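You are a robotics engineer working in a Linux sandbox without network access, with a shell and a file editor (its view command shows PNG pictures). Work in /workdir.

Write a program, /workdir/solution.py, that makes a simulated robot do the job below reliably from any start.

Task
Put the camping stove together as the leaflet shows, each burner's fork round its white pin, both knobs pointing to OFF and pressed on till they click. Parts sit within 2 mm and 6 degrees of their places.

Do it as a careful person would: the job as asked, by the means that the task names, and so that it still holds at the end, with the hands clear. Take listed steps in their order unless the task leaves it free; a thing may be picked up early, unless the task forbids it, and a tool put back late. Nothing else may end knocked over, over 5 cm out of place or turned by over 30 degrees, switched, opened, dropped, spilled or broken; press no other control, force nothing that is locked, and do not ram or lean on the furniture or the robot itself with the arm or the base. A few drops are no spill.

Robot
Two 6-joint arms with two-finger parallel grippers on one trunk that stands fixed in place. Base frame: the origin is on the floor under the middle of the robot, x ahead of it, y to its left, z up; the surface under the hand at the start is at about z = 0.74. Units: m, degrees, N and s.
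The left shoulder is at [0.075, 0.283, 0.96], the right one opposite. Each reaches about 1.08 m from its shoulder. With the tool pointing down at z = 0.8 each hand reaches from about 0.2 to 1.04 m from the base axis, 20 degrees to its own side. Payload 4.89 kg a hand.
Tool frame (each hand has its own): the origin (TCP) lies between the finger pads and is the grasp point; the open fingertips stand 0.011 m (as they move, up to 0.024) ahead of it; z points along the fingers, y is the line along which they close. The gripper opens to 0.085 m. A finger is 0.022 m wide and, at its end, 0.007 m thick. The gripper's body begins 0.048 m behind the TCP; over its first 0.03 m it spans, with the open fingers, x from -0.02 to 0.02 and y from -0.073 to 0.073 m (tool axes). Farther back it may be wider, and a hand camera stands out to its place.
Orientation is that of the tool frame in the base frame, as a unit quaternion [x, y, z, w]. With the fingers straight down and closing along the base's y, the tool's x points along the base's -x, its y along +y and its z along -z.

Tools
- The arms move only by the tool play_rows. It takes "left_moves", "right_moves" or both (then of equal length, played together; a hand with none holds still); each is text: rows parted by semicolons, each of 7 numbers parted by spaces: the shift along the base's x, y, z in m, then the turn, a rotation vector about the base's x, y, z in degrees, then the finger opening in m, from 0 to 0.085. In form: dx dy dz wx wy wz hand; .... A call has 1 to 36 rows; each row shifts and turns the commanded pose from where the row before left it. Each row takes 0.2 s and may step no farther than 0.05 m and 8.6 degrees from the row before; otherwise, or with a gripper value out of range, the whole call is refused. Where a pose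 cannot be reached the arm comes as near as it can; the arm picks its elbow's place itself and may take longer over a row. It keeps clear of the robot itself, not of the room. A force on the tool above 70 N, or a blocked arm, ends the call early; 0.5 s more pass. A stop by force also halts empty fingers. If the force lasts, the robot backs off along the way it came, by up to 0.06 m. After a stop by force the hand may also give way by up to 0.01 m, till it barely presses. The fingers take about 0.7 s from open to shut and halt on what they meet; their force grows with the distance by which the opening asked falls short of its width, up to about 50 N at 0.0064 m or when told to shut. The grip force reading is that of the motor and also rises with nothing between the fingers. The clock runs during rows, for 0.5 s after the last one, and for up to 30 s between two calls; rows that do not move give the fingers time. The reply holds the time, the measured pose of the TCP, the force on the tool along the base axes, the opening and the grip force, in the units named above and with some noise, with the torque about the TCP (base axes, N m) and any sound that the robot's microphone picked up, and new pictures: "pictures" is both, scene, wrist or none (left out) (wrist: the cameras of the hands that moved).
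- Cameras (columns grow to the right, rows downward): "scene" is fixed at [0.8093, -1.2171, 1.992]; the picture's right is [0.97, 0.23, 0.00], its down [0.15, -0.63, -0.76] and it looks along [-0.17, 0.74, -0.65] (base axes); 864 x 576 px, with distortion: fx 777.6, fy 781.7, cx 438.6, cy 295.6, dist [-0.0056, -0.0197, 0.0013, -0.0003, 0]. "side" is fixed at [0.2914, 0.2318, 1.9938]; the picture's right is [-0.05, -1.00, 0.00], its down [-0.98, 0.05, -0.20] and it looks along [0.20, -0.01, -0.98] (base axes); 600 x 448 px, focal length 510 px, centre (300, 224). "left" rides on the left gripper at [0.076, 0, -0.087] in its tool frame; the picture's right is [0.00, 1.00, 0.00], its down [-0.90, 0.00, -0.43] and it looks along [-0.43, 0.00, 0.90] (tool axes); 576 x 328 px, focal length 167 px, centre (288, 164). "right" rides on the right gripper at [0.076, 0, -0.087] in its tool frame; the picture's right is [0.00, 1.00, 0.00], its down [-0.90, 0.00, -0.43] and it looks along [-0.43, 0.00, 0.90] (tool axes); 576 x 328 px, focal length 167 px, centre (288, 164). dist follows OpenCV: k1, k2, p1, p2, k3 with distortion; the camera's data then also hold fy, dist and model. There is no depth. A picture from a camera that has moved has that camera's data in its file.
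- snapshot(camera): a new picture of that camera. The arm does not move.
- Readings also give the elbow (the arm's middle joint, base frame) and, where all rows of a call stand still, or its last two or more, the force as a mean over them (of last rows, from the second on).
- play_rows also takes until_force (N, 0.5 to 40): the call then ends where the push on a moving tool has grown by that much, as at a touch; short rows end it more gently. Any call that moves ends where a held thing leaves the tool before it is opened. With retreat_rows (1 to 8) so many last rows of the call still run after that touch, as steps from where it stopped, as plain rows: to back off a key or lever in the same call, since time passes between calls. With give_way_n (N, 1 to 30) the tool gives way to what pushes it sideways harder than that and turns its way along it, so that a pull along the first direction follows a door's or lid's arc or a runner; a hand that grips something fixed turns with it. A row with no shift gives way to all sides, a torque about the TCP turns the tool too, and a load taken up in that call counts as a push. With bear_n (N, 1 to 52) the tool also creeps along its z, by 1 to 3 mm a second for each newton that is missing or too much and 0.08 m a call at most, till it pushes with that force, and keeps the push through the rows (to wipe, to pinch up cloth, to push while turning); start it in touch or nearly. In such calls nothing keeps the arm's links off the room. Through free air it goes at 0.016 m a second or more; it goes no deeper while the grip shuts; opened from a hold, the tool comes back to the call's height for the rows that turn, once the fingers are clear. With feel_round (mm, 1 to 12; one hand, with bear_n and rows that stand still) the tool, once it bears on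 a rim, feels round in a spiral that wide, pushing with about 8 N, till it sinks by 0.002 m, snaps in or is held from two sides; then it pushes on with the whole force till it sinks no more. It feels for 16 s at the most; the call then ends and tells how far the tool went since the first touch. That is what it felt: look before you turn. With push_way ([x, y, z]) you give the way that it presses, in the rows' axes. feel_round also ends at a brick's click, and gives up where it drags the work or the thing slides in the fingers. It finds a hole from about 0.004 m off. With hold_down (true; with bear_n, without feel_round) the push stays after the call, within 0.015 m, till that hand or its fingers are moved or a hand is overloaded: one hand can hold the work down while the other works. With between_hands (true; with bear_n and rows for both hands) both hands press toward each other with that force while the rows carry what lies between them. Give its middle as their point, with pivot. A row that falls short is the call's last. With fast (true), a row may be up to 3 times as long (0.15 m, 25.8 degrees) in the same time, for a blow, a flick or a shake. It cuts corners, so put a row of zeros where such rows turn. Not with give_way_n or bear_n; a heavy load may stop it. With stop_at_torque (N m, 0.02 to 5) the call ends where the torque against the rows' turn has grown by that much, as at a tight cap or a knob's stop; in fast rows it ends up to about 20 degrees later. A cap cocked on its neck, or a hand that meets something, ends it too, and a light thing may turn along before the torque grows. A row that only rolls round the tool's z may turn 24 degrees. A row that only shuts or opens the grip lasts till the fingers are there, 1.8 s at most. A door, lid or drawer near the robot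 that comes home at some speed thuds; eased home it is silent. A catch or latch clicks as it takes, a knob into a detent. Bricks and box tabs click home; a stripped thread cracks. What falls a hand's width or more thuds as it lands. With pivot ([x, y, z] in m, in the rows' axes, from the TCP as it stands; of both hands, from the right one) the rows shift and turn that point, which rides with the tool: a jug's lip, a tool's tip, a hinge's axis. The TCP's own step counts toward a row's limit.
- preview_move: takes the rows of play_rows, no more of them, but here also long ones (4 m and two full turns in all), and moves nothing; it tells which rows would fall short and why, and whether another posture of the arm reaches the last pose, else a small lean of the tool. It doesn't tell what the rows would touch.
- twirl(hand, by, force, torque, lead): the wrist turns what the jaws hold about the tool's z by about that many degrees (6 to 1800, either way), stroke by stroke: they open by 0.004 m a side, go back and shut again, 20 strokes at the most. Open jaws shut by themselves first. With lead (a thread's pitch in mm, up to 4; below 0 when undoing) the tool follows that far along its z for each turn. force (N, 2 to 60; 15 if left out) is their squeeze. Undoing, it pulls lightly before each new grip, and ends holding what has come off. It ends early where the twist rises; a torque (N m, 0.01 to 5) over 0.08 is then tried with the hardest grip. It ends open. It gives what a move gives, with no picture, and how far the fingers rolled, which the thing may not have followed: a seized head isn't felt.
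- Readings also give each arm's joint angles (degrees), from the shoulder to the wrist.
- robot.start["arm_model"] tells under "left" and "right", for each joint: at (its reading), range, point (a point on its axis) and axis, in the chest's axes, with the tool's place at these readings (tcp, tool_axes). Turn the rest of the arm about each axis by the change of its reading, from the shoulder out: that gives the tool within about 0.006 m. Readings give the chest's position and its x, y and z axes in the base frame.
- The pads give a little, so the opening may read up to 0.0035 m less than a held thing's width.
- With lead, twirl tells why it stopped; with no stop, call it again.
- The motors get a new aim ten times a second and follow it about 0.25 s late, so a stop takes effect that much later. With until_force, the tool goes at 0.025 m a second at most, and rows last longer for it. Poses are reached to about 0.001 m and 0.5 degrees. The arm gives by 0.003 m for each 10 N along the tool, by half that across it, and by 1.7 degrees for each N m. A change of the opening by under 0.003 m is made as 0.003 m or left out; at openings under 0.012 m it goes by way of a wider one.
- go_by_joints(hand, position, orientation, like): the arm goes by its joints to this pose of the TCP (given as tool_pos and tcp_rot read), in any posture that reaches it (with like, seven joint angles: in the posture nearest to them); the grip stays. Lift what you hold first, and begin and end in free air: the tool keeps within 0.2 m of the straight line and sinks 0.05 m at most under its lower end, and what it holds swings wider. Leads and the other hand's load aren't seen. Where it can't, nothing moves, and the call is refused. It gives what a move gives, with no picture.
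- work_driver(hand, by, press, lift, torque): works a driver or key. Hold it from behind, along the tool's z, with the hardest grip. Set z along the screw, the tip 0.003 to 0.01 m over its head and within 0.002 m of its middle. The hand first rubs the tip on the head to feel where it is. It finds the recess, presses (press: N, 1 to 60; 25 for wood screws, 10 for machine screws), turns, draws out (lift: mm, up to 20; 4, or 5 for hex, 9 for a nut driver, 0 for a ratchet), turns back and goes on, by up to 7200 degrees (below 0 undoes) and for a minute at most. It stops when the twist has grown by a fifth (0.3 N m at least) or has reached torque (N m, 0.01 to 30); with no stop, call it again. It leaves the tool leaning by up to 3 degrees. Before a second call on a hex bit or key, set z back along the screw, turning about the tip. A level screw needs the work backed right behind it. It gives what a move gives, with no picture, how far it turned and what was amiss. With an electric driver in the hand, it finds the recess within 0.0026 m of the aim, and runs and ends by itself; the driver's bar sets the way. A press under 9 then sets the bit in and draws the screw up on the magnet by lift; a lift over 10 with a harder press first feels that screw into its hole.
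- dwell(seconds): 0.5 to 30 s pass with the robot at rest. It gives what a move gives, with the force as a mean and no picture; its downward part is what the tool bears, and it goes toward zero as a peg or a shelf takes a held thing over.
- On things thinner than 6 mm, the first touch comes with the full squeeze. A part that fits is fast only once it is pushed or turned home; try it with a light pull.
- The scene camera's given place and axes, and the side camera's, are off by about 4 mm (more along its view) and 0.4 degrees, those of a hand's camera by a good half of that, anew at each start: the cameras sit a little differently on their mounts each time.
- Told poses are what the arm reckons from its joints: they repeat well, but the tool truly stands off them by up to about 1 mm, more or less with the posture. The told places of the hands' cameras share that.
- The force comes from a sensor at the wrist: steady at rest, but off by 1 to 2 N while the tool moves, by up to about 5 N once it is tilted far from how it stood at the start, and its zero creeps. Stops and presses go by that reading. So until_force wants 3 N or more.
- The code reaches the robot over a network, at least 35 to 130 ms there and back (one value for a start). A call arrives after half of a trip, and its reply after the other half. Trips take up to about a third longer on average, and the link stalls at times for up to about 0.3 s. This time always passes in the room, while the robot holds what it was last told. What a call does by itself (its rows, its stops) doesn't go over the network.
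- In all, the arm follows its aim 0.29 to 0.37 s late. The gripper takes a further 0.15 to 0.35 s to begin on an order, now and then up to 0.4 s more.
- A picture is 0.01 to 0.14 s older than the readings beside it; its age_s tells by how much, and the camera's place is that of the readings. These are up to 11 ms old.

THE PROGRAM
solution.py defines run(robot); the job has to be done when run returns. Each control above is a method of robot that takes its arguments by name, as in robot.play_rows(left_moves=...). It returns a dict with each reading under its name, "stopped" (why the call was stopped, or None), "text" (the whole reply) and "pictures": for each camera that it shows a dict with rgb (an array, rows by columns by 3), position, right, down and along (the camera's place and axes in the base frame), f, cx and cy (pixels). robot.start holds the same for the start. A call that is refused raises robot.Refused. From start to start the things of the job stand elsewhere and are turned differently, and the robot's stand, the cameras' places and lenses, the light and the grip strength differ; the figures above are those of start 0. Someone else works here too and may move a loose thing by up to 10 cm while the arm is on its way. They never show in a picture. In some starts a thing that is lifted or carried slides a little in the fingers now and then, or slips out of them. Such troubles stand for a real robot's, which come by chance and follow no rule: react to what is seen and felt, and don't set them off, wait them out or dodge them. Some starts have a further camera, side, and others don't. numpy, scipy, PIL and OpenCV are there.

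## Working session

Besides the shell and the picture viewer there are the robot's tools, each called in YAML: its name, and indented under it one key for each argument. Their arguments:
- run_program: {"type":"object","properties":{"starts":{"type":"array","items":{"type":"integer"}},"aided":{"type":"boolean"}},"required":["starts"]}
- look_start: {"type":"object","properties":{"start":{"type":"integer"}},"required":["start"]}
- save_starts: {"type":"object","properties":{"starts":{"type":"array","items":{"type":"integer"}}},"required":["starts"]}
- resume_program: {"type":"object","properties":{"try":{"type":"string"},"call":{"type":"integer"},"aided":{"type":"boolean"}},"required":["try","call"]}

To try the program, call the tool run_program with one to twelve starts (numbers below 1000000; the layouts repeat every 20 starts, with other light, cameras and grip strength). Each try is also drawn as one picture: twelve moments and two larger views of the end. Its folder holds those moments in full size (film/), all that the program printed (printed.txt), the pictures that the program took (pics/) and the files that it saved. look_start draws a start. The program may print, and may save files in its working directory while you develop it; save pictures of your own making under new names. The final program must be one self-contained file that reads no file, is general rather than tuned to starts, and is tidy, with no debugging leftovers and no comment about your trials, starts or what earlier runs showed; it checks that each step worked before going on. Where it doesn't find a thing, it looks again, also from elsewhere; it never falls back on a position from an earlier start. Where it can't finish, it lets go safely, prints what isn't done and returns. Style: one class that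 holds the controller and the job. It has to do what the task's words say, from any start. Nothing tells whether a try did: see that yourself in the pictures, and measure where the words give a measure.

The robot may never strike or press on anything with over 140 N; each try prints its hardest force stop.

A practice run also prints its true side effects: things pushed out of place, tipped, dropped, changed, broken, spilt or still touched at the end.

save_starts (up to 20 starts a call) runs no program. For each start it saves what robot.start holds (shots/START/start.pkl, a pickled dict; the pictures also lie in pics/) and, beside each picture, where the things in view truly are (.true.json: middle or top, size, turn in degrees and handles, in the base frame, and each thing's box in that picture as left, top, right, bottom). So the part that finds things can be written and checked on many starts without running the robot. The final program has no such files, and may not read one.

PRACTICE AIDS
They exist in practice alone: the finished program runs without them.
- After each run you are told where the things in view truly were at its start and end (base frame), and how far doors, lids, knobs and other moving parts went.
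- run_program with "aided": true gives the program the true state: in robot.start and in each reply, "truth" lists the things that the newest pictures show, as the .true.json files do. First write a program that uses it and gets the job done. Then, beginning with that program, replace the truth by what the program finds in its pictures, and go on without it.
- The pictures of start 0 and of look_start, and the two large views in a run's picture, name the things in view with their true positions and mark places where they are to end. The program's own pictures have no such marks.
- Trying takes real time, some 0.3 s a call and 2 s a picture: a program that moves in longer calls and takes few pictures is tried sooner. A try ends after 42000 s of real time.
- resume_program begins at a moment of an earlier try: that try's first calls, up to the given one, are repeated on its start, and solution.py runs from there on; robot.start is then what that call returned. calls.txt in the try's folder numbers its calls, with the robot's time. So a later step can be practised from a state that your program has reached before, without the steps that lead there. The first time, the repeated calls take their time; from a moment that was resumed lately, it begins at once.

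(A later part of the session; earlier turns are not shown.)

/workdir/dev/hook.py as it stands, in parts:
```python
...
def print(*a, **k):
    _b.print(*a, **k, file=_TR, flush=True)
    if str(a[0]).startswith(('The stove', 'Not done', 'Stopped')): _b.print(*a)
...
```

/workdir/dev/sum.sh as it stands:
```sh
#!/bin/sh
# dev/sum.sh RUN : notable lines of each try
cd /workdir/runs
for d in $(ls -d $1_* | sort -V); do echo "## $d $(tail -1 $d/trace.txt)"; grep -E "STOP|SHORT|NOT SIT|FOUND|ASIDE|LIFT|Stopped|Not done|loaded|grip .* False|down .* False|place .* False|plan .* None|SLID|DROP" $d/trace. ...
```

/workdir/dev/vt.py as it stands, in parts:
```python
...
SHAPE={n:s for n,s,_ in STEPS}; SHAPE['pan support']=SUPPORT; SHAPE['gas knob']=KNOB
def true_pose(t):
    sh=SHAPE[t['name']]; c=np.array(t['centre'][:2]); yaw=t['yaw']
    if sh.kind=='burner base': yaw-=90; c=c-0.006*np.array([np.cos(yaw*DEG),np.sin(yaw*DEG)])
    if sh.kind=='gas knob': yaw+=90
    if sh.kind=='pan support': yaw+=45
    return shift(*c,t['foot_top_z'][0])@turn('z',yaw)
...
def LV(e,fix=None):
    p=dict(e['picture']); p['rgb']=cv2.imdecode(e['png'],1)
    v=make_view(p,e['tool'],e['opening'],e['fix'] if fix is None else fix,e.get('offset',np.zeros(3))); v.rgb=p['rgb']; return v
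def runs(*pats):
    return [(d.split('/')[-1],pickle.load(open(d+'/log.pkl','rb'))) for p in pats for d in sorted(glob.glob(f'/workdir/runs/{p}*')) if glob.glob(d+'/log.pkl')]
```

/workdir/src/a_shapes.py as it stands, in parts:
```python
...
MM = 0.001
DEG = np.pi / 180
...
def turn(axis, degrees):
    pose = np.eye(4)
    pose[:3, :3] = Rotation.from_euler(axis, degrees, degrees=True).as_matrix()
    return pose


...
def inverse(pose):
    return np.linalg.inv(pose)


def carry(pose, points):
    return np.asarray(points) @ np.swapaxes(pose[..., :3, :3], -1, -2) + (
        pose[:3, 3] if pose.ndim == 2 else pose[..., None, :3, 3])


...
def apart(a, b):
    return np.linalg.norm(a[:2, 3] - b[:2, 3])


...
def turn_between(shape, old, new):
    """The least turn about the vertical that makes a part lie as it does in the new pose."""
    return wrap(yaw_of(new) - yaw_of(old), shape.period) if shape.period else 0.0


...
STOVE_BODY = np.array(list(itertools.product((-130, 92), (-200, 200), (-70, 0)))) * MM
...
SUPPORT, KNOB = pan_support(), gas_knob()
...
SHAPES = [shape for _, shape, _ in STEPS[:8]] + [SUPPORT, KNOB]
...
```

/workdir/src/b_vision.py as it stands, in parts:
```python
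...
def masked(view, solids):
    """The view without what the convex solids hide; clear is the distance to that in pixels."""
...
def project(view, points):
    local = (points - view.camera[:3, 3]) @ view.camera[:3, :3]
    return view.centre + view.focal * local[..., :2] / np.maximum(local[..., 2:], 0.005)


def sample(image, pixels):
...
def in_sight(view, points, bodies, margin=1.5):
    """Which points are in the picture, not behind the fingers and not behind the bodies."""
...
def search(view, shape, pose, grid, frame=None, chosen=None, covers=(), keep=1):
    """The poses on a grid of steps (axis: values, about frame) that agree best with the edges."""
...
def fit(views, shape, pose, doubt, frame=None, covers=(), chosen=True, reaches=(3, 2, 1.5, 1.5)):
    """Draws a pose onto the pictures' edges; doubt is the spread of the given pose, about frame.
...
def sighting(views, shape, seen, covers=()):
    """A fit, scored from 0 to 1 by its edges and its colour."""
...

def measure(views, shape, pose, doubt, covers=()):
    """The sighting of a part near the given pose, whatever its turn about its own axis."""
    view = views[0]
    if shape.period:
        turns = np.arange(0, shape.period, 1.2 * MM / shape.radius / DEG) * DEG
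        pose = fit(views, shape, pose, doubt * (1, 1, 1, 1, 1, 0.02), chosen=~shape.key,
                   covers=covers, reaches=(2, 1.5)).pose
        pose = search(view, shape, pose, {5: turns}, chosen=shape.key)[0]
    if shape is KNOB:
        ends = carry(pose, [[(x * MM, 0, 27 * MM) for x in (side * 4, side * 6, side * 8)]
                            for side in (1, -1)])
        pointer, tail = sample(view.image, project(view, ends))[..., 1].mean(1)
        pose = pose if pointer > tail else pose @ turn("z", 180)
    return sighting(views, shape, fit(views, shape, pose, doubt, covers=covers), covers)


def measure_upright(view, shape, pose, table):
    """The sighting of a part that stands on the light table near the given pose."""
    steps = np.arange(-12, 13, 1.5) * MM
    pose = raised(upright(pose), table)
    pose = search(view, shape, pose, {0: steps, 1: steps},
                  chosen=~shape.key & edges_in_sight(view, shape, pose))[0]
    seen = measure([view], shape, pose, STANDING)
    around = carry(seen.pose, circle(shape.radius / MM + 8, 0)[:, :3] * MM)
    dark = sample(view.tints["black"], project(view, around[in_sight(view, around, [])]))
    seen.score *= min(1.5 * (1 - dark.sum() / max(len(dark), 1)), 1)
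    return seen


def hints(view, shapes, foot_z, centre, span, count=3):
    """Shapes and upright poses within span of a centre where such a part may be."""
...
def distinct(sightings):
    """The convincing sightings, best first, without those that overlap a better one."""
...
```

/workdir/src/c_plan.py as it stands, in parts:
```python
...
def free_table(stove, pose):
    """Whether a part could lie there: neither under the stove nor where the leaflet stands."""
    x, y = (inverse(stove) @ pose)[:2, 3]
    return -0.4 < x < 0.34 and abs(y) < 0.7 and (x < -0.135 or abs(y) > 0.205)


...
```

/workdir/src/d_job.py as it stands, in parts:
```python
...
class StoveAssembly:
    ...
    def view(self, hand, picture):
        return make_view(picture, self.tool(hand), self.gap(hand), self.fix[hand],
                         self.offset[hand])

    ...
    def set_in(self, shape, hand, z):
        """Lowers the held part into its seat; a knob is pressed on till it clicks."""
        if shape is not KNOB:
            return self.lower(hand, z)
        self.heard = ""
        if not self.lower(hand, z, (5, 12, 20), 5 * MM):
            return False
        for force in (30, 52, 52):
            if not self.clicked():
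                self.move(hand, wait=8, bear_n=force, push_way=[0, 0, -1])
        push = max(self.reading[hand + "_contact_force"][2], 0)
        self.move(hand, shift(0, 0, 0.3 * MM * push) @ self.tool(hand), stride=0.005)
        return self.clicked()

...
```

```bash
cd /workdir; dev/sum.sh 012; cp -r src dev/src_v3
```

```text
## 012_start28 calls 249 pictures 100 time 635.8 real 643 cpu 46
   #85 STOP stopped in row 4 (left hand): the held thing left the tool
  place #86 v39 False gap 0.0 (391.3 5.1 883.1 y29.9 t0.1)
  FOUND #94 v45 large flame ring (391.8 3.6 738.9 y0.0 t0.0) score 0.77 stands rel [-198.3 -144.5  -70.3]  TRUE [0.392, 0.005, 0.746] y-9.0 t0 z0.74
   #106 STOP stopped in row 2 (left hand): the held thing left the tool
  LIFT failed #106 v49 gap 42.3
  FOUND #114 v55 large flame ring (391.9 2.5 738.9 y0.0 t0.0) score 0.76 stands rel [-198.2 -146.2  -70.2]  TRUE [0.392, 0.004, 0.746] y-13.0 t0 z0.74
   SHORT #219 v86 left (488.0 194.9 851.9 y0.5 t0.6) (488.1 194.8 860.8 y0.5 t0.5) []
   SHORT #221 v86 left (486.3 194.9 888.4 y0.5 t0.2) (488.0 194.7 891.9 y0.5 t0.5) []
   SHORT #238 v91 right (487.7 104.6 851.1 y0.1 t0.5) (487.7 104.6 859.9 y0.1 t0.5) []
   SHORT #240 v91 right (487.5 104.4 886.7 y0.1 t0.5) (487.6 104.8 891.1 y0.1 t0.5) []
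## 012_start29 calls 218 pictures 80 time 563.4 real 600 cpu 31
  grip #154 v59 False gap 18.4
   SHORT #186 v68 left (442.4 144.6 852.5 y-0.3 t9.9) (442.6 144.6 868.6 y-0.3 t10.2) []
   SHORT #188 v68 left (442.1 144.7 889.2 y-0.3 t10.0) (442.4 144.5 892.5 y-0.3 t9.9) []
   SHORT #204 v73 right (437.8 54.1 852.0 y0.3 t0.6) (437.8 54.2 861.0 y0.3 t0.6) []
   SHORT #206 v73 right (436.4 54.2 888.8 y0.3 t0.5) (437.8 54.2 892.0 y0.3 t0.5) []
## 012_start30 calls 211 pictures 79 time 533.6 real 564 cpu 29
   SHORT #183 v66 left (537.5 245.2 851.0 y0.5 t0.2) (537.6 245.1 866.9 y0.3 t0.4) []
  loaded let_go [-2.9, 0.0, 12.6]
   SHORT #185 v66 left (537.3 245.0 886.0 y0.3 t0.4) (537.5 245.0 891.0 y0.5 t0.2) []
   SHORT #200 v71 right (538.4 155.0 851.2 y0.2 t0.5) (538.5 155.0 860.2 y0.2 t0.5) []
   SHORT #202 v71 right (537.6 153.9 885.3 y0.2 t0.3) (538.4 154.7 891.2 y0.2 t0.5) []
## 012_start31 calls 248 pictures 94 time 651.2 real 686 cpu 46
  grip #68 v34 False gap 56.3
   #118 STOP stopped in row 2 (left hand): the held thing left the tool
  LIFT failed #118 v50 gap 35.2
  FOUND #125 v56 large burner top (610.9 439.1 738.4 y137.4 t0.0) score 0.96 stands rel [-179.9  339.4  -70.5]  TRUE [0.61, 0.44, 0.747] y-56.0 t0 z0.74
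  held #199 v79 [-4.5 -0.5  7.5  0.3  5.6  0.5] m0.71 SLID (689.4 144.1 869.9 y-0.6 t5.7)  TRUE [0.687, 0.145, 0.888] y-90.0 t1 z0.875
  down #204 v80 False 9.7 [-0.6, 0.7, 1.6]
  down #209 v81 False 9.5 [-0.3, 0.1, 1.5]
   SHORT #218 v82 left (686.1 144.9 852.6 y0.7 t6.8) (686.1 144.9 868.0 y0.7 t6.9) []
  loaded let_go [4.6, 1.8, 19.7]
   SHORT #220 v82 left (682.1 144.3 882.9 y0.7 t5.7) (686.1 144.7 892.6 y0.7 t6.8) []
   SHORT #234 v87 right (687.3 54.8 850.9 y-0.9 t0.7) (687.3 54.8 859.7 y-0.9 t0.7) []
  loaded let_go [-2.1, -2.1, 13.8]
   SHORT #236 v87 right (687.1 54.9 885.0 y-0.9 t0.7) (687.3 54.8 890.8 y-0.9 t0.7) []
## 012_start32 calls 208 pictures 78 time 526.7 real 572 cpu 30
   SHORT #179 v66 left (387.9 145.1 850.5 y0.3 t0.3) (387.9 145.0 865.9 y0.3 t0.3) []
   SHORT #181 v66 left (387.8 144.5 887.0 y0.3 t0.3) (387.9 145.0 890.5 y0.3 t0.3) []
   SHORT #198 v71 right (378.5 54.9 852.5 y-179.5 t20.7) (378.1 54.9 868.0 y-179.5 t21.4) []
  loaded let_go [-1.6, -1.5, 15.4]
   SHORT #200 v71 right (378.8 54.4 886.2 y-179.4 t20.5) (378.5 54.7 892.5 y-179.4 t20.7) []
## 012_start33 calls 245 pictures 100 time 656.3 real 696 cpu 66
  held #43 v25 [ 0.1  0.5  8.   0.6 -2.3 -0. ] m0.50 SLID (541.9 -3.0 852.3 y1.0 t2.8)  TRUE [0.541, -0.001, 0.863] y11.0 t2 z0.854
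  NOT SITTING large burner base #68 v36
  FOUND #73 v41 large burner base (541.0 201.4 816.9 y179.6 t1.2) score 0.70  rel [  1.3 100.4   8.1]  TRUE [0.535, 0.2, 0.829] y-90.0 t0 z0.818
  ASIDE #73 v41 large burner base
  FOUND #90 v48 large burner base (489.1 522.2 738.9 y-178.9 t0.0) score 0.64 stands rel [-50.1 421.3 -69.9]  TRUE [0.483, 0.521, 0.751] y-89.0 t0 z0.74
   SHORT #217 v88 left (437.8 145.0 851.4 y-179.5 t0.4) (437.8 144.9 866.5 y-179.5 t0.5) []
   SHORT #219 v88 left (438.0 144.1 888.0 y-179.5 t0.8) (437.7 144.9 891.3 y-179.5 t0.4) []
   SHORT #235 v93 right (438.7 56.4 851.3 y0.0 t0.7) (438.8 56.5 866.7 y0.0 t0.6) []
  loaded let_go [-1.9, -3.3, 14.3]
   SHORT #237 v93 right (438.2 56.5 885.3 y0.0 t0.7) (438.8 56.3 891.3 y0.0 t0.6) []
## 012_start34 calls 215 pictures 86 time 597.4 real 648 cpu 74
  FOUND #53 v32 large burner base (591.6 459.0 739.0 y-178.6 t0.0) score 0.74 stands rel [-48.  259.5 -70.6]  TRUE [0.585, 0.459, 0.751] y-89.0 t0 z0.74
   SHORT #186 v73 left (538.3 244.9 851.3 y0.6 t0.4) (538.4 244.9 860.6 y0.6 t0.3) []
   SHORT #205 v79 right (539.2 155.1 850.9 y0.0 t0.3) (539.2 155.1 859.7 y0.0 t0.4) []
  loaded let_go [-1.8, -2.4, 13.4]
   SHORT #207 v79 right (538.5 154.9 885.6 y-0.1 t0.3) (539.2 155.4 890.9 y-0.1 t0.3) []
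## 012_start35 calls 210 pictures 77 time 510.3 real 560 cpu 29
  held #58 v29 [-1.3  0.8 -0.4  0.2 -0.9 -3.8] m0.59 SLID (489.4 251.4 862.3 y-176.0 t1.0)  TRUE [0.484, 0.251, 0.875] y-85.0 t0 z0.863
   SHORT #179 v65 left (386.7 194.6 851.1 y-0.3 t0.4) (386.7 194.5 859.6 y-0.3 t0.4) []
   SHORT #200 v70 right (387.6 105.0 849.6 y0.1 t0.7) (387.7 105.0 864.9 y0.1 t0.6) []
  loaded let_go [-2.6, -7.2, 19.1]
   SHORT #202 v70 right (387.0 105.4 881.9 y0.1 t0.3) (387.6 104.7 889.6 y0.1 t0.6) []
## 012_start36 calls 220 pictures 81 time 515.3 real 589 cpu 30
  down #176 v66 False 11.2 [-0.6, -0.1, 0.4]
  down #181 v67 False 10.5 [-1.5, -0.4, 0.2]
  down #186 v68 False 11.4 [-0.4, 0.3, 0.4]
   SHORT #193 v69 left (437.8 194.9 852.0 y-180.0 t0.3) (437.8 194.8 861.2 y-180.0 t0.4) []
   SHORT #210 v74 right (437.8 105.2 850.8 y-179.7 t0.5) (437.8 105.2 866.0 y-179.7 t0.6) []
  loaded let_go [-4.2, -3.5, 18.0]
   SHORT #212 v74 right (437.8 104.8 883.6 y-179.5 t0.9) (437.7 105.2 890.8 y-179.5 t0.4) []
## 012_start37 calls 217 pictures 79 time 535.0 real 574 cpu 30
  held #44 v24 [-0.2  0.2  3.9  0.7  1.4 -0.3] m0.64 SLID (639.5 48.1 867.9 y-0.2 t1.6)  TRUE [0.639, 0.049, 0.876] y-83.0 t2 z0.867
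  held #118 v47 [-0.7 -0.4  6.4  0.1 -3.7  0.2] m0.84 SLID (642.4 248.5 858.5 y-0.3 t3.8)  TRUE [0.64, 0.249, 0.868] y-169.0 t1 z0.86
   SHORT #185 v66 left (538.3 195.6 851.1 y-0.3 t1.2) (538.3 195.6 866.4 y-0.3 t1.2) []
  loaded let_go [-2.1, 0.9, 14.1]
   SHORT #187 v66 left (537.9 195.6 884.8 y-0.3 t0.7) (538.2 195.9 891.1 y-0.3 t1.2) []
   SHORT #206 v71 right (539.4 104.9 852.0 y0.0 t0.7) (539.3 105.0 861.0 y0.0 t0.8) []
  loaded let_go [4.5, -0.5, 12.3]
   SHORT #208 v71 right (537.2 104.4 886.1 y0.0 t0.5) (539.5 105.1 892.0 y0.0 t0.5) []
## 012_start38 calls 242 pictures 91 time 640.4 real 648 cpu 38
  held #42 v24 [ 0.8  0.4  6.   0.2 -0.5 -0.9] m0.48 SLID (540.7 -51.0 865.1 y1.1 t0.2)  TRUE [0.54, -0.049, 0.875] y79.0 t2 z0.865
   #89 STOP stopped in row 5 (left hand): the held thing left the tool
  place #90 v39 False gap 34.3 (360.6 -71.8 883.7 y0.2 t0.3)
  FOUND #101 v45 large flame ring (346.5 -87.2 738.9 y0.0 t0.0) score 0.76 stands rel [-193.9 -137.5  -70. ]  TRUE [0.346, -0.087, 0.746] y112.0 t0 z0.74
   SHORT #205 v76 right (438.6 95.3 851.6 y0.2 t0.6) (438.5 95.4 860.6 y0.2 t0.7) []
   SHORT #207 v76 right (436.9 95.5 886.4 y0.3 t0.6) (438.7 95.5 891.6 y0.3 t0.6) []
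   SHORT #225 v81 left (438.8 4.8 851.0 y-0.5 t0.5) (438.8 4.8 860.1 y-0.5 t0.5) []
## 012_start39 calls 213 pictures 78 time 518.4 real 560 cpu 29
   SHORT #185 v66 left (388.3 195.2 851.2 y0.6 t0.4) (388.3 195.1 860.1 y0.6 t0.3) []
   SHORT #203 v71 right (388.9 105.1 849.9 y-0.0 t0.8) (388.8 105.1 865.0 y-0.0 t0.9) []
  loaded let_go [0.4, -2.9, 16.2]
   SHORT #205 v71 right (388.5 105.5 883.4 y-0.0 t0.4) (388.8 104.8 889.9 y-0.0 t0.9) []
```

```bash
cd /workdir/runs; c() { cut -c1-175; }; echo 33; grep -B9 -A6 "NOT SITTING" 012_start33/trace.txt | c; echo 34; sed -n '/== large burner base/,/FOUND/p' 012_start34/trace.txt | c; grep -m8 scan 012_start34/trace.txt | c; echo 36; sed -n '/== left gas knob/,/== right/p' 012_start36/trace.txt | grep -v SHORT | c; echo 29; grep -B5 -A7 "grip .* False" 012_start29/trace.txt | c; echo 31;  grep -B5 -A7 "grip .* False" 012_start31/trace.txt | c
```

```text
33
  sits? #64 v32 large burner base 1 [  0.9   0.3  -0.1  -0.3  -0.7 144.3] score 0.50  TRUE [0.535, 0.2, 0.829] y-90.0 t0 z0.818
  follow #65 v33 (540.1 101.1 808.4 y0.1 t0.0)
  sits? #65 v33 large burner base 2 [   1.     0.3    0.1    1.     0.6 -131. ] score 0.56  TRUE [0.535, 0.2, 0.829] y-90.0 t0 z0.818
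  follow #66 v34 (540.2 100.6 807.7 y0.1 t0.0)
  sits? #66 v34 large burner base 3 [  0.7   0.2   0.    0.8  -0.6 145.4] score 0.51  TRUE [0.535, 0.2, 0.829] y-90.0 t0 z0.818
  follow #67 v35 (540.3 100.9 808.3 y0.1 t0.0)
  sits? #67 v35 large burner base 4 [   1.1    0.4    0.4    1.7    0.4 -123.9] score 0.53  TRUE [0.535, 0.2, 0.829] y-90.0 t0 z0.818
  follow #68 v36 (539.8 101.0 808.8 y0.1 t0.0)
  sits? #68 v36 large burner base 5 [   1.1    0.4    0.4    2.1    0.4 -123.9] score 0.53  TRUE [0.535, 0.2, 0.829] y-90.0 t0 z0.818
  NOT SITTING large burner base #68 v36
  HUNT #68 v36 large burner base [539.7 201.  816.8]
  make_out #69 v37 1 large burner base (541.2 202.3 817.8 y179.8 t4.9) score 0.77 
  make_out #73 v41 4 large burner base (541.0 201.4 816.9 y179.6 t1.2) score 0.70  TRUE [0.535, 0.2, 0.829] y-90.0 t0 z0.818
  FOUND #73 v41 large burner base (541.0 201.4 816.9 y179.6 t1.2) score 0.70  rel [  1.3 100.4   8.1]  TRUE [0.535, 0.2, 0.829] y-90.0 t0 z0.818
  ASIDE #73 v41 large burner base
  plan #74 v41 left cost 0.5 take (540.7 200.9 843.6 y-0.4 t1.2) put (489.2 520.9 765.5 y0.1 t0.0) w56 rest 0
34
== large burner base #47 v26 t=156
  HUNT #47 v26 large burner base [640.1 199.6 809.6]
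  make_out #48 v27 1 large burner base (629.6 114.6 858.3 y-138.5 t172.3) score 0.37 
  make_out #48 v27 1 large burner base (630.9 283.5 843.0 y35.4 t150.2) score 0.30 
  make_out #48 v27 1 large burner base (624.2 277.5 866.7 y-108.2 t159.9) score 0.33 
  make_out #48 v27 1 large burner base (625.4 278.5 862.8 y-72.3 t159.6) score 0.35 
  make_out #48 v27 1 large burner base (807.1 121.1 772.6 y64.7 t159.1) score 0.14 
  make_out #49 v28 1 large burner base (633.2 299.3 849.5 y-85.2 t158.7) score 0.32 
  make_out #49 v28 1 large burner base (639.4 310.9 836.4 y-165.4 t40.8) score 0.35 
  make_out #49 v28 1 large burner base (626.6 299.5 856.4 y-44.0 t150.0) score 0.31 
  make_out #49 v28 1 large burner base (631.9 147.5 848.7 y115.9 t133.6) score 0.35 
  make_out #49 v28 1 large burner base (591.1 458.9 739.3 y-179.1 t0.8) score 0.58 
  make_out #53 v32 4 large burner base (591.4 459.0 738.8 y-178.4 t0.9) score 0.57  TRUE [0.585, 0.459, 0.751] y-89.0 t0 z0.74
  FOUND #53 v32 large burner base (591.6 459.0 739.0 y-178.6 t0.0) score 0.74 stands rel [-48.  259.5 -70.6]  TRUE [0.585, 0.459, 0.751] y-89.0 t0 z0.74
== large burner base #53 v32 t=204
  plan #54 v32 left cost 5.3 take (586.4 463.2 767.6 y-38.6 t20.0) put (634.7 304.0 846.2 y-39.9 t20.0) w56 rest 0
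  scan #55 v33 Ltop 0.97 (443 305 y0); Sflame 0.83 (478 539 y0); knob 0.73 (577 601 y88); support 0.72 (707 642 y42); Lbase 0.71 (592 459 y-178)
  close #56 v34 (591.9 459.2 739.0 y-178.3 t0.0) score 0.62  TRUE [0.585, 0.459, 0.751] y-89.0 t0 z0.74
  grip #59 v34 True gap 55.7
  held #61 v35 [-0.3  0.3 -0.  -0.  -0.   0.1] m0.58  (639.9 300.1 854.2 y179.8 t0.2)  TRUE [0.633, 0.3, 0.867] y-90.0 t0 z0.855
  follow #61 v35 (640.4 199.9 809.4 y0.2 t0.0)
  held #62 v36 [-0.1  0.1 -0.  -0.  -0.1 -0. ] m0.59  (639.9 300.3 843.6 y-179.5 t0.2)  TRUE [0.634, 0.3, 0.856] y-90.0 t0 z0.845
  follow #62 v36 (640.4 200.2 809.6 y0.2 t0.0)
  down #64 v36 True -0.6 [-1.5, 0.4, 2.1]
  place #64 v36 True gap 55.7 (634.3 304.9 845.4 y-40.2 t20.5)
  follow #66 v37 (640.6 200.1 809.8 y0.1 t0.0)
  sits? #66 v37 large burner base 1 [-0.6  0.1 -0.4  0.5 -0.7  0. ] score 0.63  TRUE [0.634, 0.3, 0.829] y-90.0 t0 z0.818
== small burner base #66 v37 t=245
  plan #68 v37 right cost 3.8 take (553.8 -131.7 769.2 y159.0 t10.0) put (644.3 98.8 848.0 y-19.9 t10.0) w44 rest 0
  scan #69 v38 Lflame 0.81 (436 47 y0); knob 0.69 (692 -272 y-130); Sbase 0.61 (558 -133 y-1)
  close #70 v39 (557.6 -133.1 739.0 y-1.1 t0.0) score 0.57  TRUE [0.563, -0.133, 0.751] y89.0 t0 z0.74
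  grip #74 v39 True gap 43.9
  held #76 v40 [-0.2 -0.1 -0.1  0.  -0.  -0.1] m0.50  (641.2 99.6 862.8 y-179.7 t0.3)  TRUE [0.634, 0.1, 0.875] y-90.0 t0 z0.864
  follow #76 v40 (640.4 200.0 809.3 y0.0 t0.0)
  held #77 v41 [-0.2  0.1 -0.2  0.  -0.1  0. ] m0.51  (640.5 100.2 842.9 y179.7 t0.4)  TRUE [0.634, 0.1, 0.855] y-91.0 t0 z0.844
  follow #77 v41 (640.4 200.0 809.4 y0.0 t0.0)
  down #81 v41 True -0.3 [0.7, -0.3, 1.1]
  place #81 v41 True gap 43.9 (643.8 99.0 847.1 y-19.6 t10.0)
  follow #83 v42 (640.2 200.0 809.6 y-0.0 t0.0)
  sits? #83 v42 small burner base 1 [ 0.1  0.4 -0.1 -0.  -0.7 -0.4] score 0.74  TRUE [0.634, 0.101, 0.829] y-90.0 t0 z0.818
== large flame ring #83 v42 t=288
  plan #85 v42 left cost 0.5 take (435.7 47.2 762.1 y0.0 t0.0) put (640.3 300.0 857.7 y-0.0 t0.0) w54 rest 0
  scan #86 v43 Stop 0.95 (434 135 y-0); Lflame 0.76 (436 47 y0)
  close #87 v44 (436.3 46.9 738.8 y0.0 t0.0) score 0.75  TRUE [0.436, 0.047, 0.746] y-55.0 t0 z0.74
  grip #92 v44 True gap 53.6
  held #94 v45 [-0.5 -0.1  0.   0.  -0.1 -0. ] m0.67  (640.8 301.0 860.3 y0.0 t0.1)  TRUE [0.64, 0.301, 0.868] y-54.0 t0 z0.861
  follow #94 v45 (640.4 199.8 809.6 y0.2 t0.0)
  down #98 v45 True -0.8 [0.4, -0.3, 0.9]
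  place #98 v45 True gap 53.6 (639.9 299.2 856.8 y0.5 t0.2)
  follow #100 v46 (640.0 199.5 809.2 y0.2 t0.0)
  sits? #100 v46 large flame ring 1 [-0.1 -0.3 -0.5 -0.  -0.8 -0. ] score 0.73  TRUE [0.639, 0.299, 0.841] y-54.0 t0 z0.835
== small flame ring #100 v46 t=325
  plan #101 v46 left cost 0.6 take (478.1 539.4 764.1 y0.0 t0.0) put (640.3 99.5 859.5 y0.2 t0.0) w42 rest 0
  scan #102 v47 Sflame 0.68 (478 539 y0); knob 0.61 (578 601 y97)
  close #103 v48 (477.8 539.5 738.9 y0.0 t0.0) score 0.75  TRUE [0.477, 0.54, 0.746] y-8.0 t0 z0.74
  grip #106 v48 True gap 41.6
  held #108 v49 [-0.5 -0.   0.   0.  -0.   0. ] m0.73  (641.3 99.2 859.1 y0.0 t0.0)  TRUE [0.641, 0.099, 0.867] y-8.0 t0 z0.86
  follow #108 v49 (640.0 200.0 809.8 y0.2 t0.0)
  down #110 v49 True -1.0 [-0.6, 0.1, 2.1]
  place #110 v49 True gap 41.6 (640.1 99.6 859.3 y0.0 t0.0)
  follow #112 v50 (639.6 199.8 809.6 y0.2 t0.0)
  sits? #112 v50 small flame ring 1 [ 0.2 -0.1 -0.6  0.2 -0.8  0. ] score 0.69  TRUE [0.64, 0.1, 0.841] y-9.0 t0 z0.835
== large burner top #112 v50 t=350
  plan #113 v50 left cost 2.1 take (442.9 305.5 761.2 y0.0 t0.0) put (639.3 299.8 863.9 y0.2 t0.0) w58 rest 0
  scan #114 v51 Ltop 0.95 (443 305 y0); Stop 0.81 (435 134 y0)
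  close #115 v52 (443.6 305.3 738.8 y0.0 t0.0) score 0.91  TRUE [0.443, 0.305, 0.747] y-76.0 t0 z0.74
  grip #118 v52 True gap 57.3
  held #120 v53 [ 0.3 -0.   0.1 -0.   0.   0. ] m0.73  (639.2 299.6 865.2 y0.0 t0.0)  TRUE [0.639, 0.3, 0.874] y-76.0 t0 z0.866
  follow #120 v53 (640.4 199.9 809.3 y0.2 t0.0)
  down #122 v53 True -0.5 [0.0, -0.5, 1.4]
  place #122 v53 True gap 57.3 (640.3 300.1 863.1 y0.5 t0.6)
  follow #124 v54 (640.3 199.7 809.4 y0.2 t0.0)
  sits? #124 v54 large burner top 1 [ 0.4  0.3 -0.6  0.4  0.7  0. ] score 0.76  TRUE [0.64, 0.3, 0.849] y-75.0 t0 z0.842
== small burner top #124 v54 t=374
  plan #125 v54 left cost 2.1 take (434.8 134.4 763.5 y0.0 t0.0) put (640.6 99.7 866.0 y0.2 t0.0) w46 rest 0
  scan #126 v55 Stop 0.95 (434 135 y0)
  close #127 v56 (434.6 134.8 738.9 y0.0 t0.0) score 0.93  TRUE [0.434, 0.135, 0.747] y-166.0 t0 z0.74
  grip #130 v56 True gap 45.3
  held #132 v57 [ 0.3 -0.   0.1 -0.   0.   0. ] m0.76  (640.6 99.7 864.4 y0.5 t0.3)  TRUE [0.64, 0.1, 0.873] y-165.0 t0 z0.865
  follow #132 v57 (640.0 199.6 809.6 y0.1 t0.0)
  down #134 v57 True -0.8 [-0.2, 0.5, 1.6]
  place #134 v57 True gap 45.3 (639.6 99.1 865.6 y0.1 t0.3)
  follow #136 v58 (639.9 199.8 809.8 y0.1 t0.0)
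  sits? #136 v58 small burner top 1 [-0.1 -0.4 -0.5  0.5  0.4  0. ] score 0.78  TRUE [0.64, 0.099, 0.849] y-166.0 t0 z0.842
== large pan support #136 v58 t=398
  plan #137 v58 left cost 2.5 take (741.8 673.3 801.2 y42.3 t0.0) put (672.8 333.1 872.2 y45.1 t0.0) w5 rest 0
  scan #138 v59 knob 0.61 (578 601 y97); support 0.56 (679 690 y39)
  plan #139 v59 left cost 2.4 take (715.9 719.3 801.4 y38.5 t0.0) put (672.8 333.1 872.2 y45.1 t0.0) w5 rest 0
  scan #140 v60 support 0.69 (679 690 y38); knob 0.65 (578 600 y88)
  close #141 v61 (679.6 690.1 739.4 y38.4 t0.0) score 0.82  TRUE [0.679, 0.69, 0.766] y-97.0 t0 z0.74
  grip #144 v61 True gap 4.8
  held #146 v62 [ 0.6 -0.3 -0.2  0.1  0.1 -0. ] m0.75  (638.9 299.2 877.9 y45.2 t0.4)  TRUE [0.639, 0.3, 0.905] y-90.0 t0 z0.878
  follow #146 v62 (640.2 199.5 808.9 y0.2 t0.0)
  held #147 v63 [ 0.3 -0.5 -0.2  0.1  0.1 -0. ] m0.78  (640.9 299.5 829.4 y45.2 t0.2)  TRUE [0.64, 0.3, 0.856] y-90.0 t0 z0.829
  follow #147 v63 (640.8 199.4 809.2 y0.2 t0.0)
  down #149 v63 True 0.3 [0.4, 0.2, 0.8]
  place #149 v63 True gap 4.8 (672.9 333.2 872.4 y44.9 t0.5)
  follow #151 v64 (640.3 199.6 809.2 y0.2 t0.0)
  sits? #151 v64 pan support 1 [-0.1 -0.3  0.1 -0.1  0.1 -0.1] score 0.80  TRUE [0.639, 0.3, 0.836] y-90.0 t0 z0.81
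== small pan support #151 v64 t=433
  plan #153 v64 right cost 5.3 take (790.1 -134.2 801.2 y-127.6 t0.0) put (674.0 66.5 871.7 y-44.8 t0.0) w5 rest 0
  scan #154 v65 support 0.70 (820 -97 y52); knob 0.69 (692 -272 y-130)
  close #155 v66 (819.9 -96.9 739.3 y52.5 t0.0) score 0.84  TRUE [0.82, -0.097, 0.766] y-83.0 t0 z0.74
  grip #160 v66 True gap 4.8
  held #162 v67 [-0.8 -0.1 -0.2  0.   0.2 -0.1] m0.79  (640.8 99.7 885.6 y-44.9 t0.3)  TRUE [0.64, 0.1, 0.913] y0.0 t0 z0.886
  follow #162 v67 (640.2 199.7 809.0 y0.1 t0.0)
  held #163 v68 [-0.2  0.4  0.1  0.   0.1 -0. ] m0.80  (640.4 100.1 828.6 y-45.0 t0.4)  TRUE [0.64, 0.1, 0.856] y0.0 t0 z0.829
  follow #163 v68 (639.8 200.1 808.6 y0.3 t0.0)
  down #167 v68 True 0.4 [-1.2, -0.6, 0.4]
  place #167 v68 True gap 4.8 (673.9 66.9 871.9 y-44.7 t0.5)
  follow #169 v69 (639.6 200.5 808.3 y0.4 t0.0)
  sits? #169 v69 pan support 1 [ 0.5 -0.3  0.9  0.1  0.2  0. ] score 0.80  TRUE [0.64, 0.1, 0.836] y0.0 t0 z0.81
== left gas knob #169 v69 t=478
  plan #171 v69 left cost 0.6 take (578.1 599.8 780.0 y87.8 t0.0) put (537.3 244.9 850.4 y0.4 t0.0) w9 rest 0
  scan #172 v70 knob 0.66 (578 600 y87)
  close #173 v71 (578.0 600.7 738.9 y88.6 t0.0) score 0.69  TRUE [0.578, 0.601, 0.753] y-2.0 t0 z0.74
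  grip #178 v71 True gap 9.2
  held #180 v72 [-0.4 -0.1 -0.   0.  -0.  -0. ] m0.64  (537.7 244.9 856.0 y0.4 t0.1)  TRUE [0.537, 0.245, 0.87] y-89.0 t0 z0.857
  follow #180 v72 (639.3 200.6 809.6 y0.3 t0.0)
  held #181 v73 [-0.7  0.1 -0.1  0.  -0.1 -0. ] m0.65  (537.4 245.1 838.5 y0.4 t0.1)  TRUE [0.537, 0.245, 0.853] y-89.0 t0 z0.839
  follow #181 v73 (639.5 200.6 809.9 y0.3 t0.0)
  down #184 v73 True 1.0 [0.7, 0.5, 2.0]
   #185 heard snap
   #185 ["left joints allow a turn about the tool's z of: [180.0, -170.0]", 'heard: snap'] [([0.5384, 0.2449, 0.8512], [-7.1, 2.4, 31.2])]
   SHORT #186 v73 left (538.3 244.9 851.3 y0.6 t0.4) (538.4 244.9 860.6 y0.6 t0.3) []
  place #186 v73 True gap 8.7 (538.3 244.9 851.3 y0.6 t0.4)
  follow #188 v74 (639.6 200.2 809.8 y0.2 t0.0)
  sits? #188 v74 gas knob 1 [ 0.9 -0.   0.2 -0.4  1.6 -1.2] score 0.68  TRUE [0.538, 0.245, 0.825] y-90.0 t0 z0.811
== right gas knob #188 v74 t=521
  plan #190 v74 right cost 1.6 take (691.8 -271.7 780.0 y-130.1 t0.0) put (537.8 154.9 851.9 y0.2 t0.0) w9 rest 0
  scan #191 v75 knob 0.63 (691 -271 y58)
  plan #192 v75 right cost 0.5 take (690.9 -271.3 780.0 y58.0 t0.0) put (537.8 154.9 851.9 y0.2 t0.0) w9 rest 0
  scan #193 v76 knob 0.62 (691 -271 y58)
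  close #194 v77 (690.4 -270.8 738.9 y50.2 t0.0) score 0.69  TRUE [0.69, -0.271, 0.753] y-40.0 t0 z0.74
  grip #197 v77 True gap 8.7
  held #199 v78 [-0.3  0.4 -0.1  0.  -0.  -0. ] m0.72  (537.8 156.0 878.6 y0.1 t0.4)  TRUE [0.537, 0.156, 0.893] y-90.0 t0 z0.88
  follow #199 v78 (639.6 199.9 809.6 y0.1 t0.0)
  held #200 v79 [ 0.3  0.3  0.   0.   0.  -0. ] m0.70  (537.8 154.4 838.8 y0.1 t0.3)  TRUE [0.537, 0.154, 0.854] y-90.0 t0 z0.84
  follow #200 v79 (639.6 199.9 809.4 y-0.0 t0.0)
  down #203 v79 True 0.9 [0.2, 0.4, 1.2]
   #204 heard snap
   #204 ["right joints allow a turn about the tool's z of: [130.0, -210.0]", 'heard: snap'] [([0.5388, 0.1552, 0.8518], [-5.1, -5.9, 29.2])]
   SHORT #205 v79 right (539.2 155.1 850.9 y0.0 t0.3) (539.2 155.1 859.7 y0.0 t0.4) []
  place #205 v79 True gap 8.7 (539.2 155.1 850.9 y0.0 t0.3)
  loaded let_go [-1.8, -2.4, 13.4]
   SHORT #207 v79 right (538.5 154.9 885.6 y-0.1 t0.3) (539.2 155.4 890.9 y-0.1 t0.3) []
  follow #207 v80 (639.7 199.8 809.2 y0.1 t0.0)
  sits? #207 v80 gas knob 1 [ 0.7  0.1  0.1 -0.2  2.7 -0. ] score 0.72  TRUE [0.538, 0.155, 0.825] y-90.0 t0 z0.811
 review #207 v80
  follow #209 v81 (640.5 199.7 809.9 y0.2 t0.0)
  sits? #209 v81 large burner top 1 [ 0.3  0.2 -0.7 -0.6  0.7  0. ] score 0.81  TRUE [0.64, 0.3, 0.849] y-75.0 t0 z0.842
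  follow #210 v82 (639.8 199.2 809.9 y0.2 t0.0)
  sits? #210 v82 small burner top 1 [-0.2 -0.3 -0.6  0.3  0.5  0. ] score 0.65  TRUE [0.64, 0.099, 0.849] y-166.0 t0 z0.842
  follow #211 v83 (640.3 199.7 809.6 y0.2 t0.0)
  sits? #211 v83 pan support 1 [-0.7 -0.3 -0.3  0.  -0.   0. ] score 0.76  TRUE [0.639, 0.3, 0.836] y-90.0 t0 z0.81
  follow #212 v84 (639.9 199.5 809.9 y0.1 t0.0)
  sits? #212 v84 pan support 1 [ 0.6  0.5 -0.9 -0.  -0.1  0.3] score 0.70  TRUE [0.64, 0.1, 0.836] y0.0 t0 z0.81
  follow #213 v85 (639.9 200.0 810.0 y0.1 t0.0)
  sits? #213 v85 gas knob 1 [ 0.3 -0.1  0.6 -0.7 -1.   0.1] score 0.71  TRUE [0.538, 0.245, 0.825] y-90.0 t0 z0.811
  follow #214 v86 (639.4 200.0 809.8 y0.1 t0.0)
  sits? #214 v86 gas knob 1 [ 0.8 -0.1  0.2 -0.2  1.2  0.3] score 0.72  TRUE [0.538, 0.155, 0.825] y-90.0 t0 z0.811
The stove is assembled.
calls 215 pictures 86 time 597.4 real 648 cpu 74
  scan #7 v6 Ltop 0.95 (443 306 y0); Stop 0.92 (435 135 y0); Lflame 0.81 (437 46 y0); Sflame 0.81 (477 540 y0); Sbase 0.37 (598 464 y0)
  scan #8 v7 Sflame 0.75 (478 539 y0); support 0.64 (707 642 y42); knob 0.57 (577 601 y92); Sdrip 0.56 (438 652 y0); Sbase 0.37 (598 464 y0)
  scan #9 v8 knob 0.80 (578 600 y89); Sflame 0.75 (478 539 y0); support 0.72 (707 642 y42); Sbase 0.36 (592 458 y145)
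  scan #16 v14 Ltop 0.97 (443 305 y0); Stop 0.96 (434 135 y0); Lflame 0.75 (436 47 y0)
  scan #17 v15 Lflame 0.81 (436 47 y0); Ldrip 0.69 (445 -251 y0); Sbase 0.55 (557 -133 y-1); knob 0.54 (691 -271 y57)
  scan #18 v16 support 0.73 (819 -97 y52); Ldrip 0.69 (445 -251 y0); knob 0.60 (691 -271 y57); Sbase 0.55 (557 -133 y-1)
  scan #21 v17 Ldrip 0.61 (445 -251 y0); Sbase 0.55 (557 -133 y-1)
  scan #35 v22 Sflame 0.83 (478 539 y0); knob 0.62 (579 601 y93); Sdrip 0.56 (438 652 y0); Sbase 0.36 (592 458 y145)
36
== left gas knob #161 v62 t=374
  plan #163 v62 left cost 5.7 take (670.1 628.3 780.3 y32.2 t0.0) put (437.7 195.1 850.4 y-179.8 t0.0) w9 rest 0
  scan #164 v63 knob 0.71 (670 628 y-148)
  close #165 v64 (670.5 628.0 739.3 y-148.8 t0.0) score 0.79  TRUE [0.67, 0.628, 0.753] y121.0 t0 z0.74
  grip #168 v64 True gap 8.8
  held #171 v65 [ 0.6 -0.6  0.  -0.   0.1 -0. ] m0.74  (438.7 195.7 877.3 y-0.1 t0.2)  TRUE [0.439, 0.195, 0.891] y-90.0 t0 z0.878
  follow #171 v65 (540.7 150.5 810.4 y0.1 t0.0)
  held #172 v66 [ 0.6 -0.3  0.  -0.   0.1 -0. ] m0.70  (438.3 195.4 839.6 y-0.1 t0.3)  TRUE [0.439, 0.195, 0.854] y-90.0 t0 z0.84
  follow #172 v66 (540.5 150.2 810.2 y0.0 t0.0)
  down #176 v66 False 11.2 [-0.6, -0.1, 0.4]
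  held #177 v67 [ 0.7 -0.3  0.1 -0.   0.1 -0. ] m0.74  (438.8 195.1 838.9 y-0.1 t0.2)  TRUE [0.439, 0.195, 0.853] y-90.0 t0 z0.84
  follow #177 v67 (540.8 150.3 810.3 y0.0 t0.0)
  down #181 v67 False 10.5 [-1.5, -0.4, 0.2]
  held #182 v68 [ 0.7 -0.5  0.  -0.   0.1 -0. ] m0.72  (439.4 195.3 840.0 y-0.1 t0.2)  TRUE [0.44, 0.195, 0.854] y-90.0 t0 z0.841
  follow #182 v68 (540.7 150.2 810.1 y0.0 t0.0)
  down #186 v68 False 11.4 [-0.4, 0.3, 0.4]
  held #187 v69 [ 0.4 -0.5 -0.  -0.   0.1 -0. ] m0.72  (439.8 195.2 839.5 y-0.1 t0.6)  TRUE [0.44, 0.195, 0.854] y-90.0 t1 z0.84
  follow #187 v69 (540.7 150.2 810.2 y0.0 t0.0)
  down #191 v69 True 4.0 [0.5, -0.4, -0.6]
   #192 heard snap
   #192 ["left joints allow a turn about the tool's z of: [0.0, -340.0]", 'heard: snap'] [([0.4378, 0.1948, 0.8521], [-5.0, 5.3, 30.3])]
  place #193 v69 True gap 8.8 (437.8 194.9 852.0 y-180.0 t0.3)
  follow #195 v70 (540.7 150.1 810.2 y0.1 t0.0)
  sits? #195 v70 gas knob 1 [-0.2 -0.1 -0.3 -0.2 -2.3  0.9] score 0.68  TRUE [0.438, 0.195, 0.825] y-90.0 t0 z0.811
== right gas knob #195 v70 t=440
29
  sits? #150 v57 pan support 1 [ 0.1 -0.2  0.1  0.1  0.   0.1] score 0.79  TRUE [0.54, 0.2, 0.836] y0.0 t0 z0.81
== small pan support #150 v57 t=369
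  plan #152 v57 right cost 0.8 take (583.5 -183.3 802.2 y38.9 t0.1) put (572.3 -33.8 872.0 y-45.0 t0.0) w5 rest 0
  scan #153 v58 support 0.79 (547 -213 y129); knob 0.72 (521 -392 y89)
  close #154 v59 (558.2 -218.6 739.4 y157.1 t0.0) score 0.00  TRUE [0.594, -0.259, 0.766] y-96.0 t0 z0.74
  grip #154 v59 False gap 18.4
== small pan support #154 v59 t=383
  plan #155 v59 right cost 1.3 take (576.4 -249.4 801.9 y-51.1 t0.0) put (572.2 32.6 872.0 y45.0 t0.0) w5 rest 0
  scan #156 v60 knob 0.72 (521 -392 y89); support 0.72 (594 -259 y38)
  plan #157 v60 right cost 1.8 take (622.8 -296.3 801.8 y-51.5 t0.0) put (572.2 32.6 872.0 y45.0 t0.0) w5 rest 0
  scan #158 v61 support 0.78 (594 -260 y39); knob 0.67 (521 -392 y89)
  close #159 v62 (593.5 -259.7 739.4 y38.7 t0.0) score 0.82  TRUE [0.594, -0.259, 0.766] y-96.0 t0 z0.74
  grip #162 v62 True gap 4.8
31
  plan #64 v31 right cost 3.6 take (673.9 -441.6 767.4 y-89.2 t0.0) put (790.3 -0.8 845.4 y40.0 t0.0) w44 rest 0
  scan #65 v32 Sbase 0.49 (674 -442 y-73)
  plan #66 v32 right cost 3.3 take (673.7 -441.7 767.4 y67.4 t0.0) put (790.3 -0.8 845.4 y-40.0 t0.0) w44 rest 0
  scan #67 v33 Sbase 0.59 (674 -442 y-72)
  close #68 v34 (680.0 -445.9 738.4 y-81.3 t0.0) score 0.11  TRUE [0.652, -0.491, 0.751] y18.0 t0 z0.74
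  grip #68 v34 False gap 56.3
== small burner base #68 v34 t=201
  plan #69 v34 right cost 4.0 take (673.7 -441.6 767.4 y107.9 t0.0) put (790.3 -0.8 845.4 y0.0 t0.0) w44 rest 0
  scan #70 v35 Sbase 0.57 (651 -486 y-72)
  plan #71 v35 right cost 4.1 take (650.7 -486.4 767.3 y68.1 t0.0) put (790.3 -0.8 845.4 y-40.0 t0.0) w44 rest 0
  scan #72 v36 Sbase 0.55 (650 -486 y-72)
  close #73 v37 (650.7 -486.6 738.3 y-72.1 t0.0) score 0.65  TRUE [0.652, -0.491, 0.751] y18.0 t0 z0.74
  grip #76 v37 True gap 43.6
```

```bash
cd /workdir; python3 - <<'E'
p='src/b_vision.py'; s=open(p).read()
a=s.index('def measure(views'); b=s.index('def measure_upright(')
s=s[:a]+'''def pointing(view, knob):
    """The knob's pose, turned half round if its white pointer shows at the other end."""
    ends = carry(knob, [[(side * x * MM, 0, 27 * MM) for x in (4, 6, 8)] for side in (1, -1)])
    pointer, tail = sample(view.image, project(view, ends))[..., 1].mean(1)
    return knob if pointer > tail else knob @ turn("z", 180)


def measure(views, shape, pose, doubt, covers=()):
    """The sighting of a part near the given pose, whatever its turn about its own axis."""
    starts = [pose]
    if shape.period:
        turns = np.arange(0, shape.period, 1.2 * MM / shape.radius / DEG) * DEG
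        pose = fit(views, shape, pose, doubt * (1, 1, 1, 1, 1, 0.02), chosen=~shape.key,
                   covers=covers, reaches=(2, 1.5)).pose
        starts = [pose, *search(views[0], shape, pose, {5: turns}, chosen=shape.key, keep=3)]
    if shape is KNOB:
        starts = [pointing(views[0], pose) for pose in starts]
    best = max((fit(views, shape, pose, doubt, covers=covers) for pose in starts),
               key=lambda seen: seen.match)
    return sighting(views, shape, best, covers)


'''+s[b:]
open(p,'w').write(s)
p='src/d_job.py'; s=open(p).read()
s=s.replace("0.3 * MM * push","0.42 * MM * push")
open(p,'w').write(s)
E
cat > dev/t11.py <<'E'
exec(open('/workdir/dev/vt.py').read())
NAME={id(s):n for n,s in SHAPE.items()}; COUNT=int(sys.argv[1])
good=collections.defaultdict(list); bad=[]; miss=[]; t0=time.time(); n=0
for run,L in runs(*sys.argv[2:]):
  for i,e in enumerate(L):
    if 'scan' not in e['notes'] or not e['truth'] or 'survey' not in e['ctx'] and e['part']: continue
    c,span=e['notes']['scan']; T=[t for t in e['truth'] if t['name'] in SHAPE and t['foot_top_z'][0]<0.745 and t['tilt']<5]; S=e['stove']; n+=1
    v=masked(LV(e),[carry(S,STOVE_BODY)]); H=hints(v,SHAPES,e['table'],c,span,COUNT)
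    F=distinct([f for f in (measure_upright(v,sh,p,e['table']) for sh,p in H) if free_table(S,f.pose)])
    hit=set()
    for f in F:
        t=[t for t in T if SHAPE.get(t['name']) is f.shape and apart(true_pose(t),f.pose)<0.006]
        if t:
            dy=abs(turn_between(f.shape,f.pose,true_pose(t[0])))
            hit.add(id(t[0])); good[f.shape.kind].append([f.score,apart(true_pose(t[0]),f.pose)*1000,dy])
            if dy>12: print('yaw',run,i,t[0]['name'],round(dy),round(f.score,2),f.pose[:2,3]-c[:2])
        else:
            near=min(T,key=lambda t:apart(true_pose(t),f.pose),default=None)
            bad.append('%.2f %s v%d %s %s %s'%(f.score,run,i,NAME[id(f.shape)],(inverse(S)@f.pose)[:2,3],near and (near['name'],round(float(apart(true_pose(near),f.pose)),3))))
    for t in T:
        if id(t) not in hit:
            P=true_pose(t); sh=SHAPE[t['name']]
            if in_sight(v,carry(P,sh.points),[]).mean()>0.8 and abs(P[:2,3]-c[:2]).max()<0.17: miss.append((run,i,t['name'],P[:2,3]-c[:2],'hinted' if any(s is sh and apart(p,P)<0.012 for s,p in H) else 'no hint','%.2f'%measure_upright(v,sh,P,e['table']).score))
print(n,(time.time()-t0)/n)
for k,a in good.items(): print(k,len(a),*np.percentile(a,[0,10,50,90,100],axis=0).T[:2])
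for b in sorted(bad)[::-1][:8]: print(b)
print(len(bad),len(miss))
for m in miss[:14]: print('miss',*m)
E
(python3 dev/t11.py 3 012 > /tmp/a.txt 2>&1 &  python3 dev/t11.py 6 012 > /tmp/b.txt 2>&1; wait); cat /tmp/a.txt /tmp/b.txt
```

```text
yaw 012_start29 15 gas knob 90 0.73 [ 0.15 -0.11]
yaw 012_start33 15 gas knob 173 0.59 [ 0.2  -0.11]
72 1.083639144897461
burner top 50 [0.88 0.91 0.95 0.96 0.97] [0.07 0.27 0.83 1.68 2.09]
flame ring 61 [0.63 0.69 0.8  0.84 0.88] [0.08 0.34 0.85 1.61 2.16]
burner base 38 [0.48 0.52 0.59 0.65 0.69] [0.17 0.43 0.82 1.41 1.86]
pan support 45 [0.44 0.63 0.73 0.8  0.85] [0.08 0.42 0.86 1.38 1.72]
gas knob 34 [0.47 0.54 0.6  0.71 0.8 ] [0.1  0.54 0.86 1.49 2.35]
drip ring 26 [0.56 0.65 0.7  0.74 0.75] [0.3  0.45 0.89 1.74 1.97]
0.53 012_start37 v16 gas knob [-0.06 -0.48] ('gas knob', 0.007)
0.43 012_start31 v15 gas knob [ 0.09 -0.34] ('gas knob', 0.016)
0.40 012_start39 v8 gas knob [-0.05  0.28] ('gas knob', 0.012)
0.40 012_start30 v14 large burner base [-0.15 -0.27] ('small burner base', 0.007)
0.40 012_start29 v14 large drip ring [-0.01 -0.3 ] ('pan support', 0.018)
0.38 012_start34 v6 small burner base [-0.04  0.26] ('large burner base', 0.008)
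0.38 012_start29 v15 large flame ring [-0.21 -0.11] ('large flame ring', 0.011)
0.35 012_start34 v8 small burner base [-0.05  0.26] ('large burner base', 0.002)
8 5
miss 012_start29 14 small burner base [ 0.02 -0.15] no hint 0.55
miss 012_start32 14 small burner base [ 0.07 -0.16] no hint 0.58
miss 012_start32 15 gas knob [-0.01 -0.15] hinted 0.32
miss 012_start34 7 large burner base [ 0.12 -0.12] no hint 0.63
miss 012_start35 6 large burner base [0.08 0.16] no hint 0.58
yaw 012_start29 15 gas knob 90 0.73 [ 0.15 -0.11]
yaw 012_start33 15 gas knob 173 0.6 [ 0.2  -0.11]
yaw 012_start34 7 large burner base 179 0.65 [ 0.12 -0.12]
yaw 012_start34 8 large burner base 43 0.64 [-0.11 -0.16]
yaw 012_start35 6 large burner base 150 0.59 [0.08 0.15]
72 1.9812527464495764
burner top 50 [0.88 0.91 0.95 0.96 0.97] [0.07 0.29 0.83 1.68 2.09]
flame ring 62 [0.63 0.69 0.8  0.84 0.88] [0.08 0.35 0.86 1.61 2.16]
burner base 45 [0.44 0.52 0.59 0.65 0.69] [0.17 0.42 0.86 1.43 1.9 ]
pan support 46 [0.44 0.62 0.73 0.8  0.85] [0.08 0.42 0.87 1.38 1.72]
gas knob 34 [0.47 0.54 0.6  0.71 0.8 ] [0.1  0.33 0.86 1.49 2.32]
drip ring 27 [0.56 0.65 0.71 0.75 0.75] [0.3  0.46 0.9  1.73 1.99]
0.54 012_start37 v16 gas knob [-0.06 -0.48] ('gas knob', 0.007)
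0.43 012_start31 v15 gas knob [ 0.09 -0.34] ('gas knob', 0.016)
0.41 012_start30 v15 gas knob [ 0.09 -0.46] ('gas knob', 0.016)
0.40 012_start39 v8 gas knob [-0.05  0.28] ('gas knob', 0.012)
0.40 012_start29 v14 large drip ring [-0.01 -0.3 ] ('pan support', 0.018)
0.38 012_start34 v6 small burner base [-0.04  0.26] ('large burner base', 0.008)
0.38 012_start29 v15 large flame ring [-0.21 -0.11] ('large flame ring', 0.011)
7 1
miss 012_start32 15 gas knob [-0.01 -0.15] hinted 0.32
```

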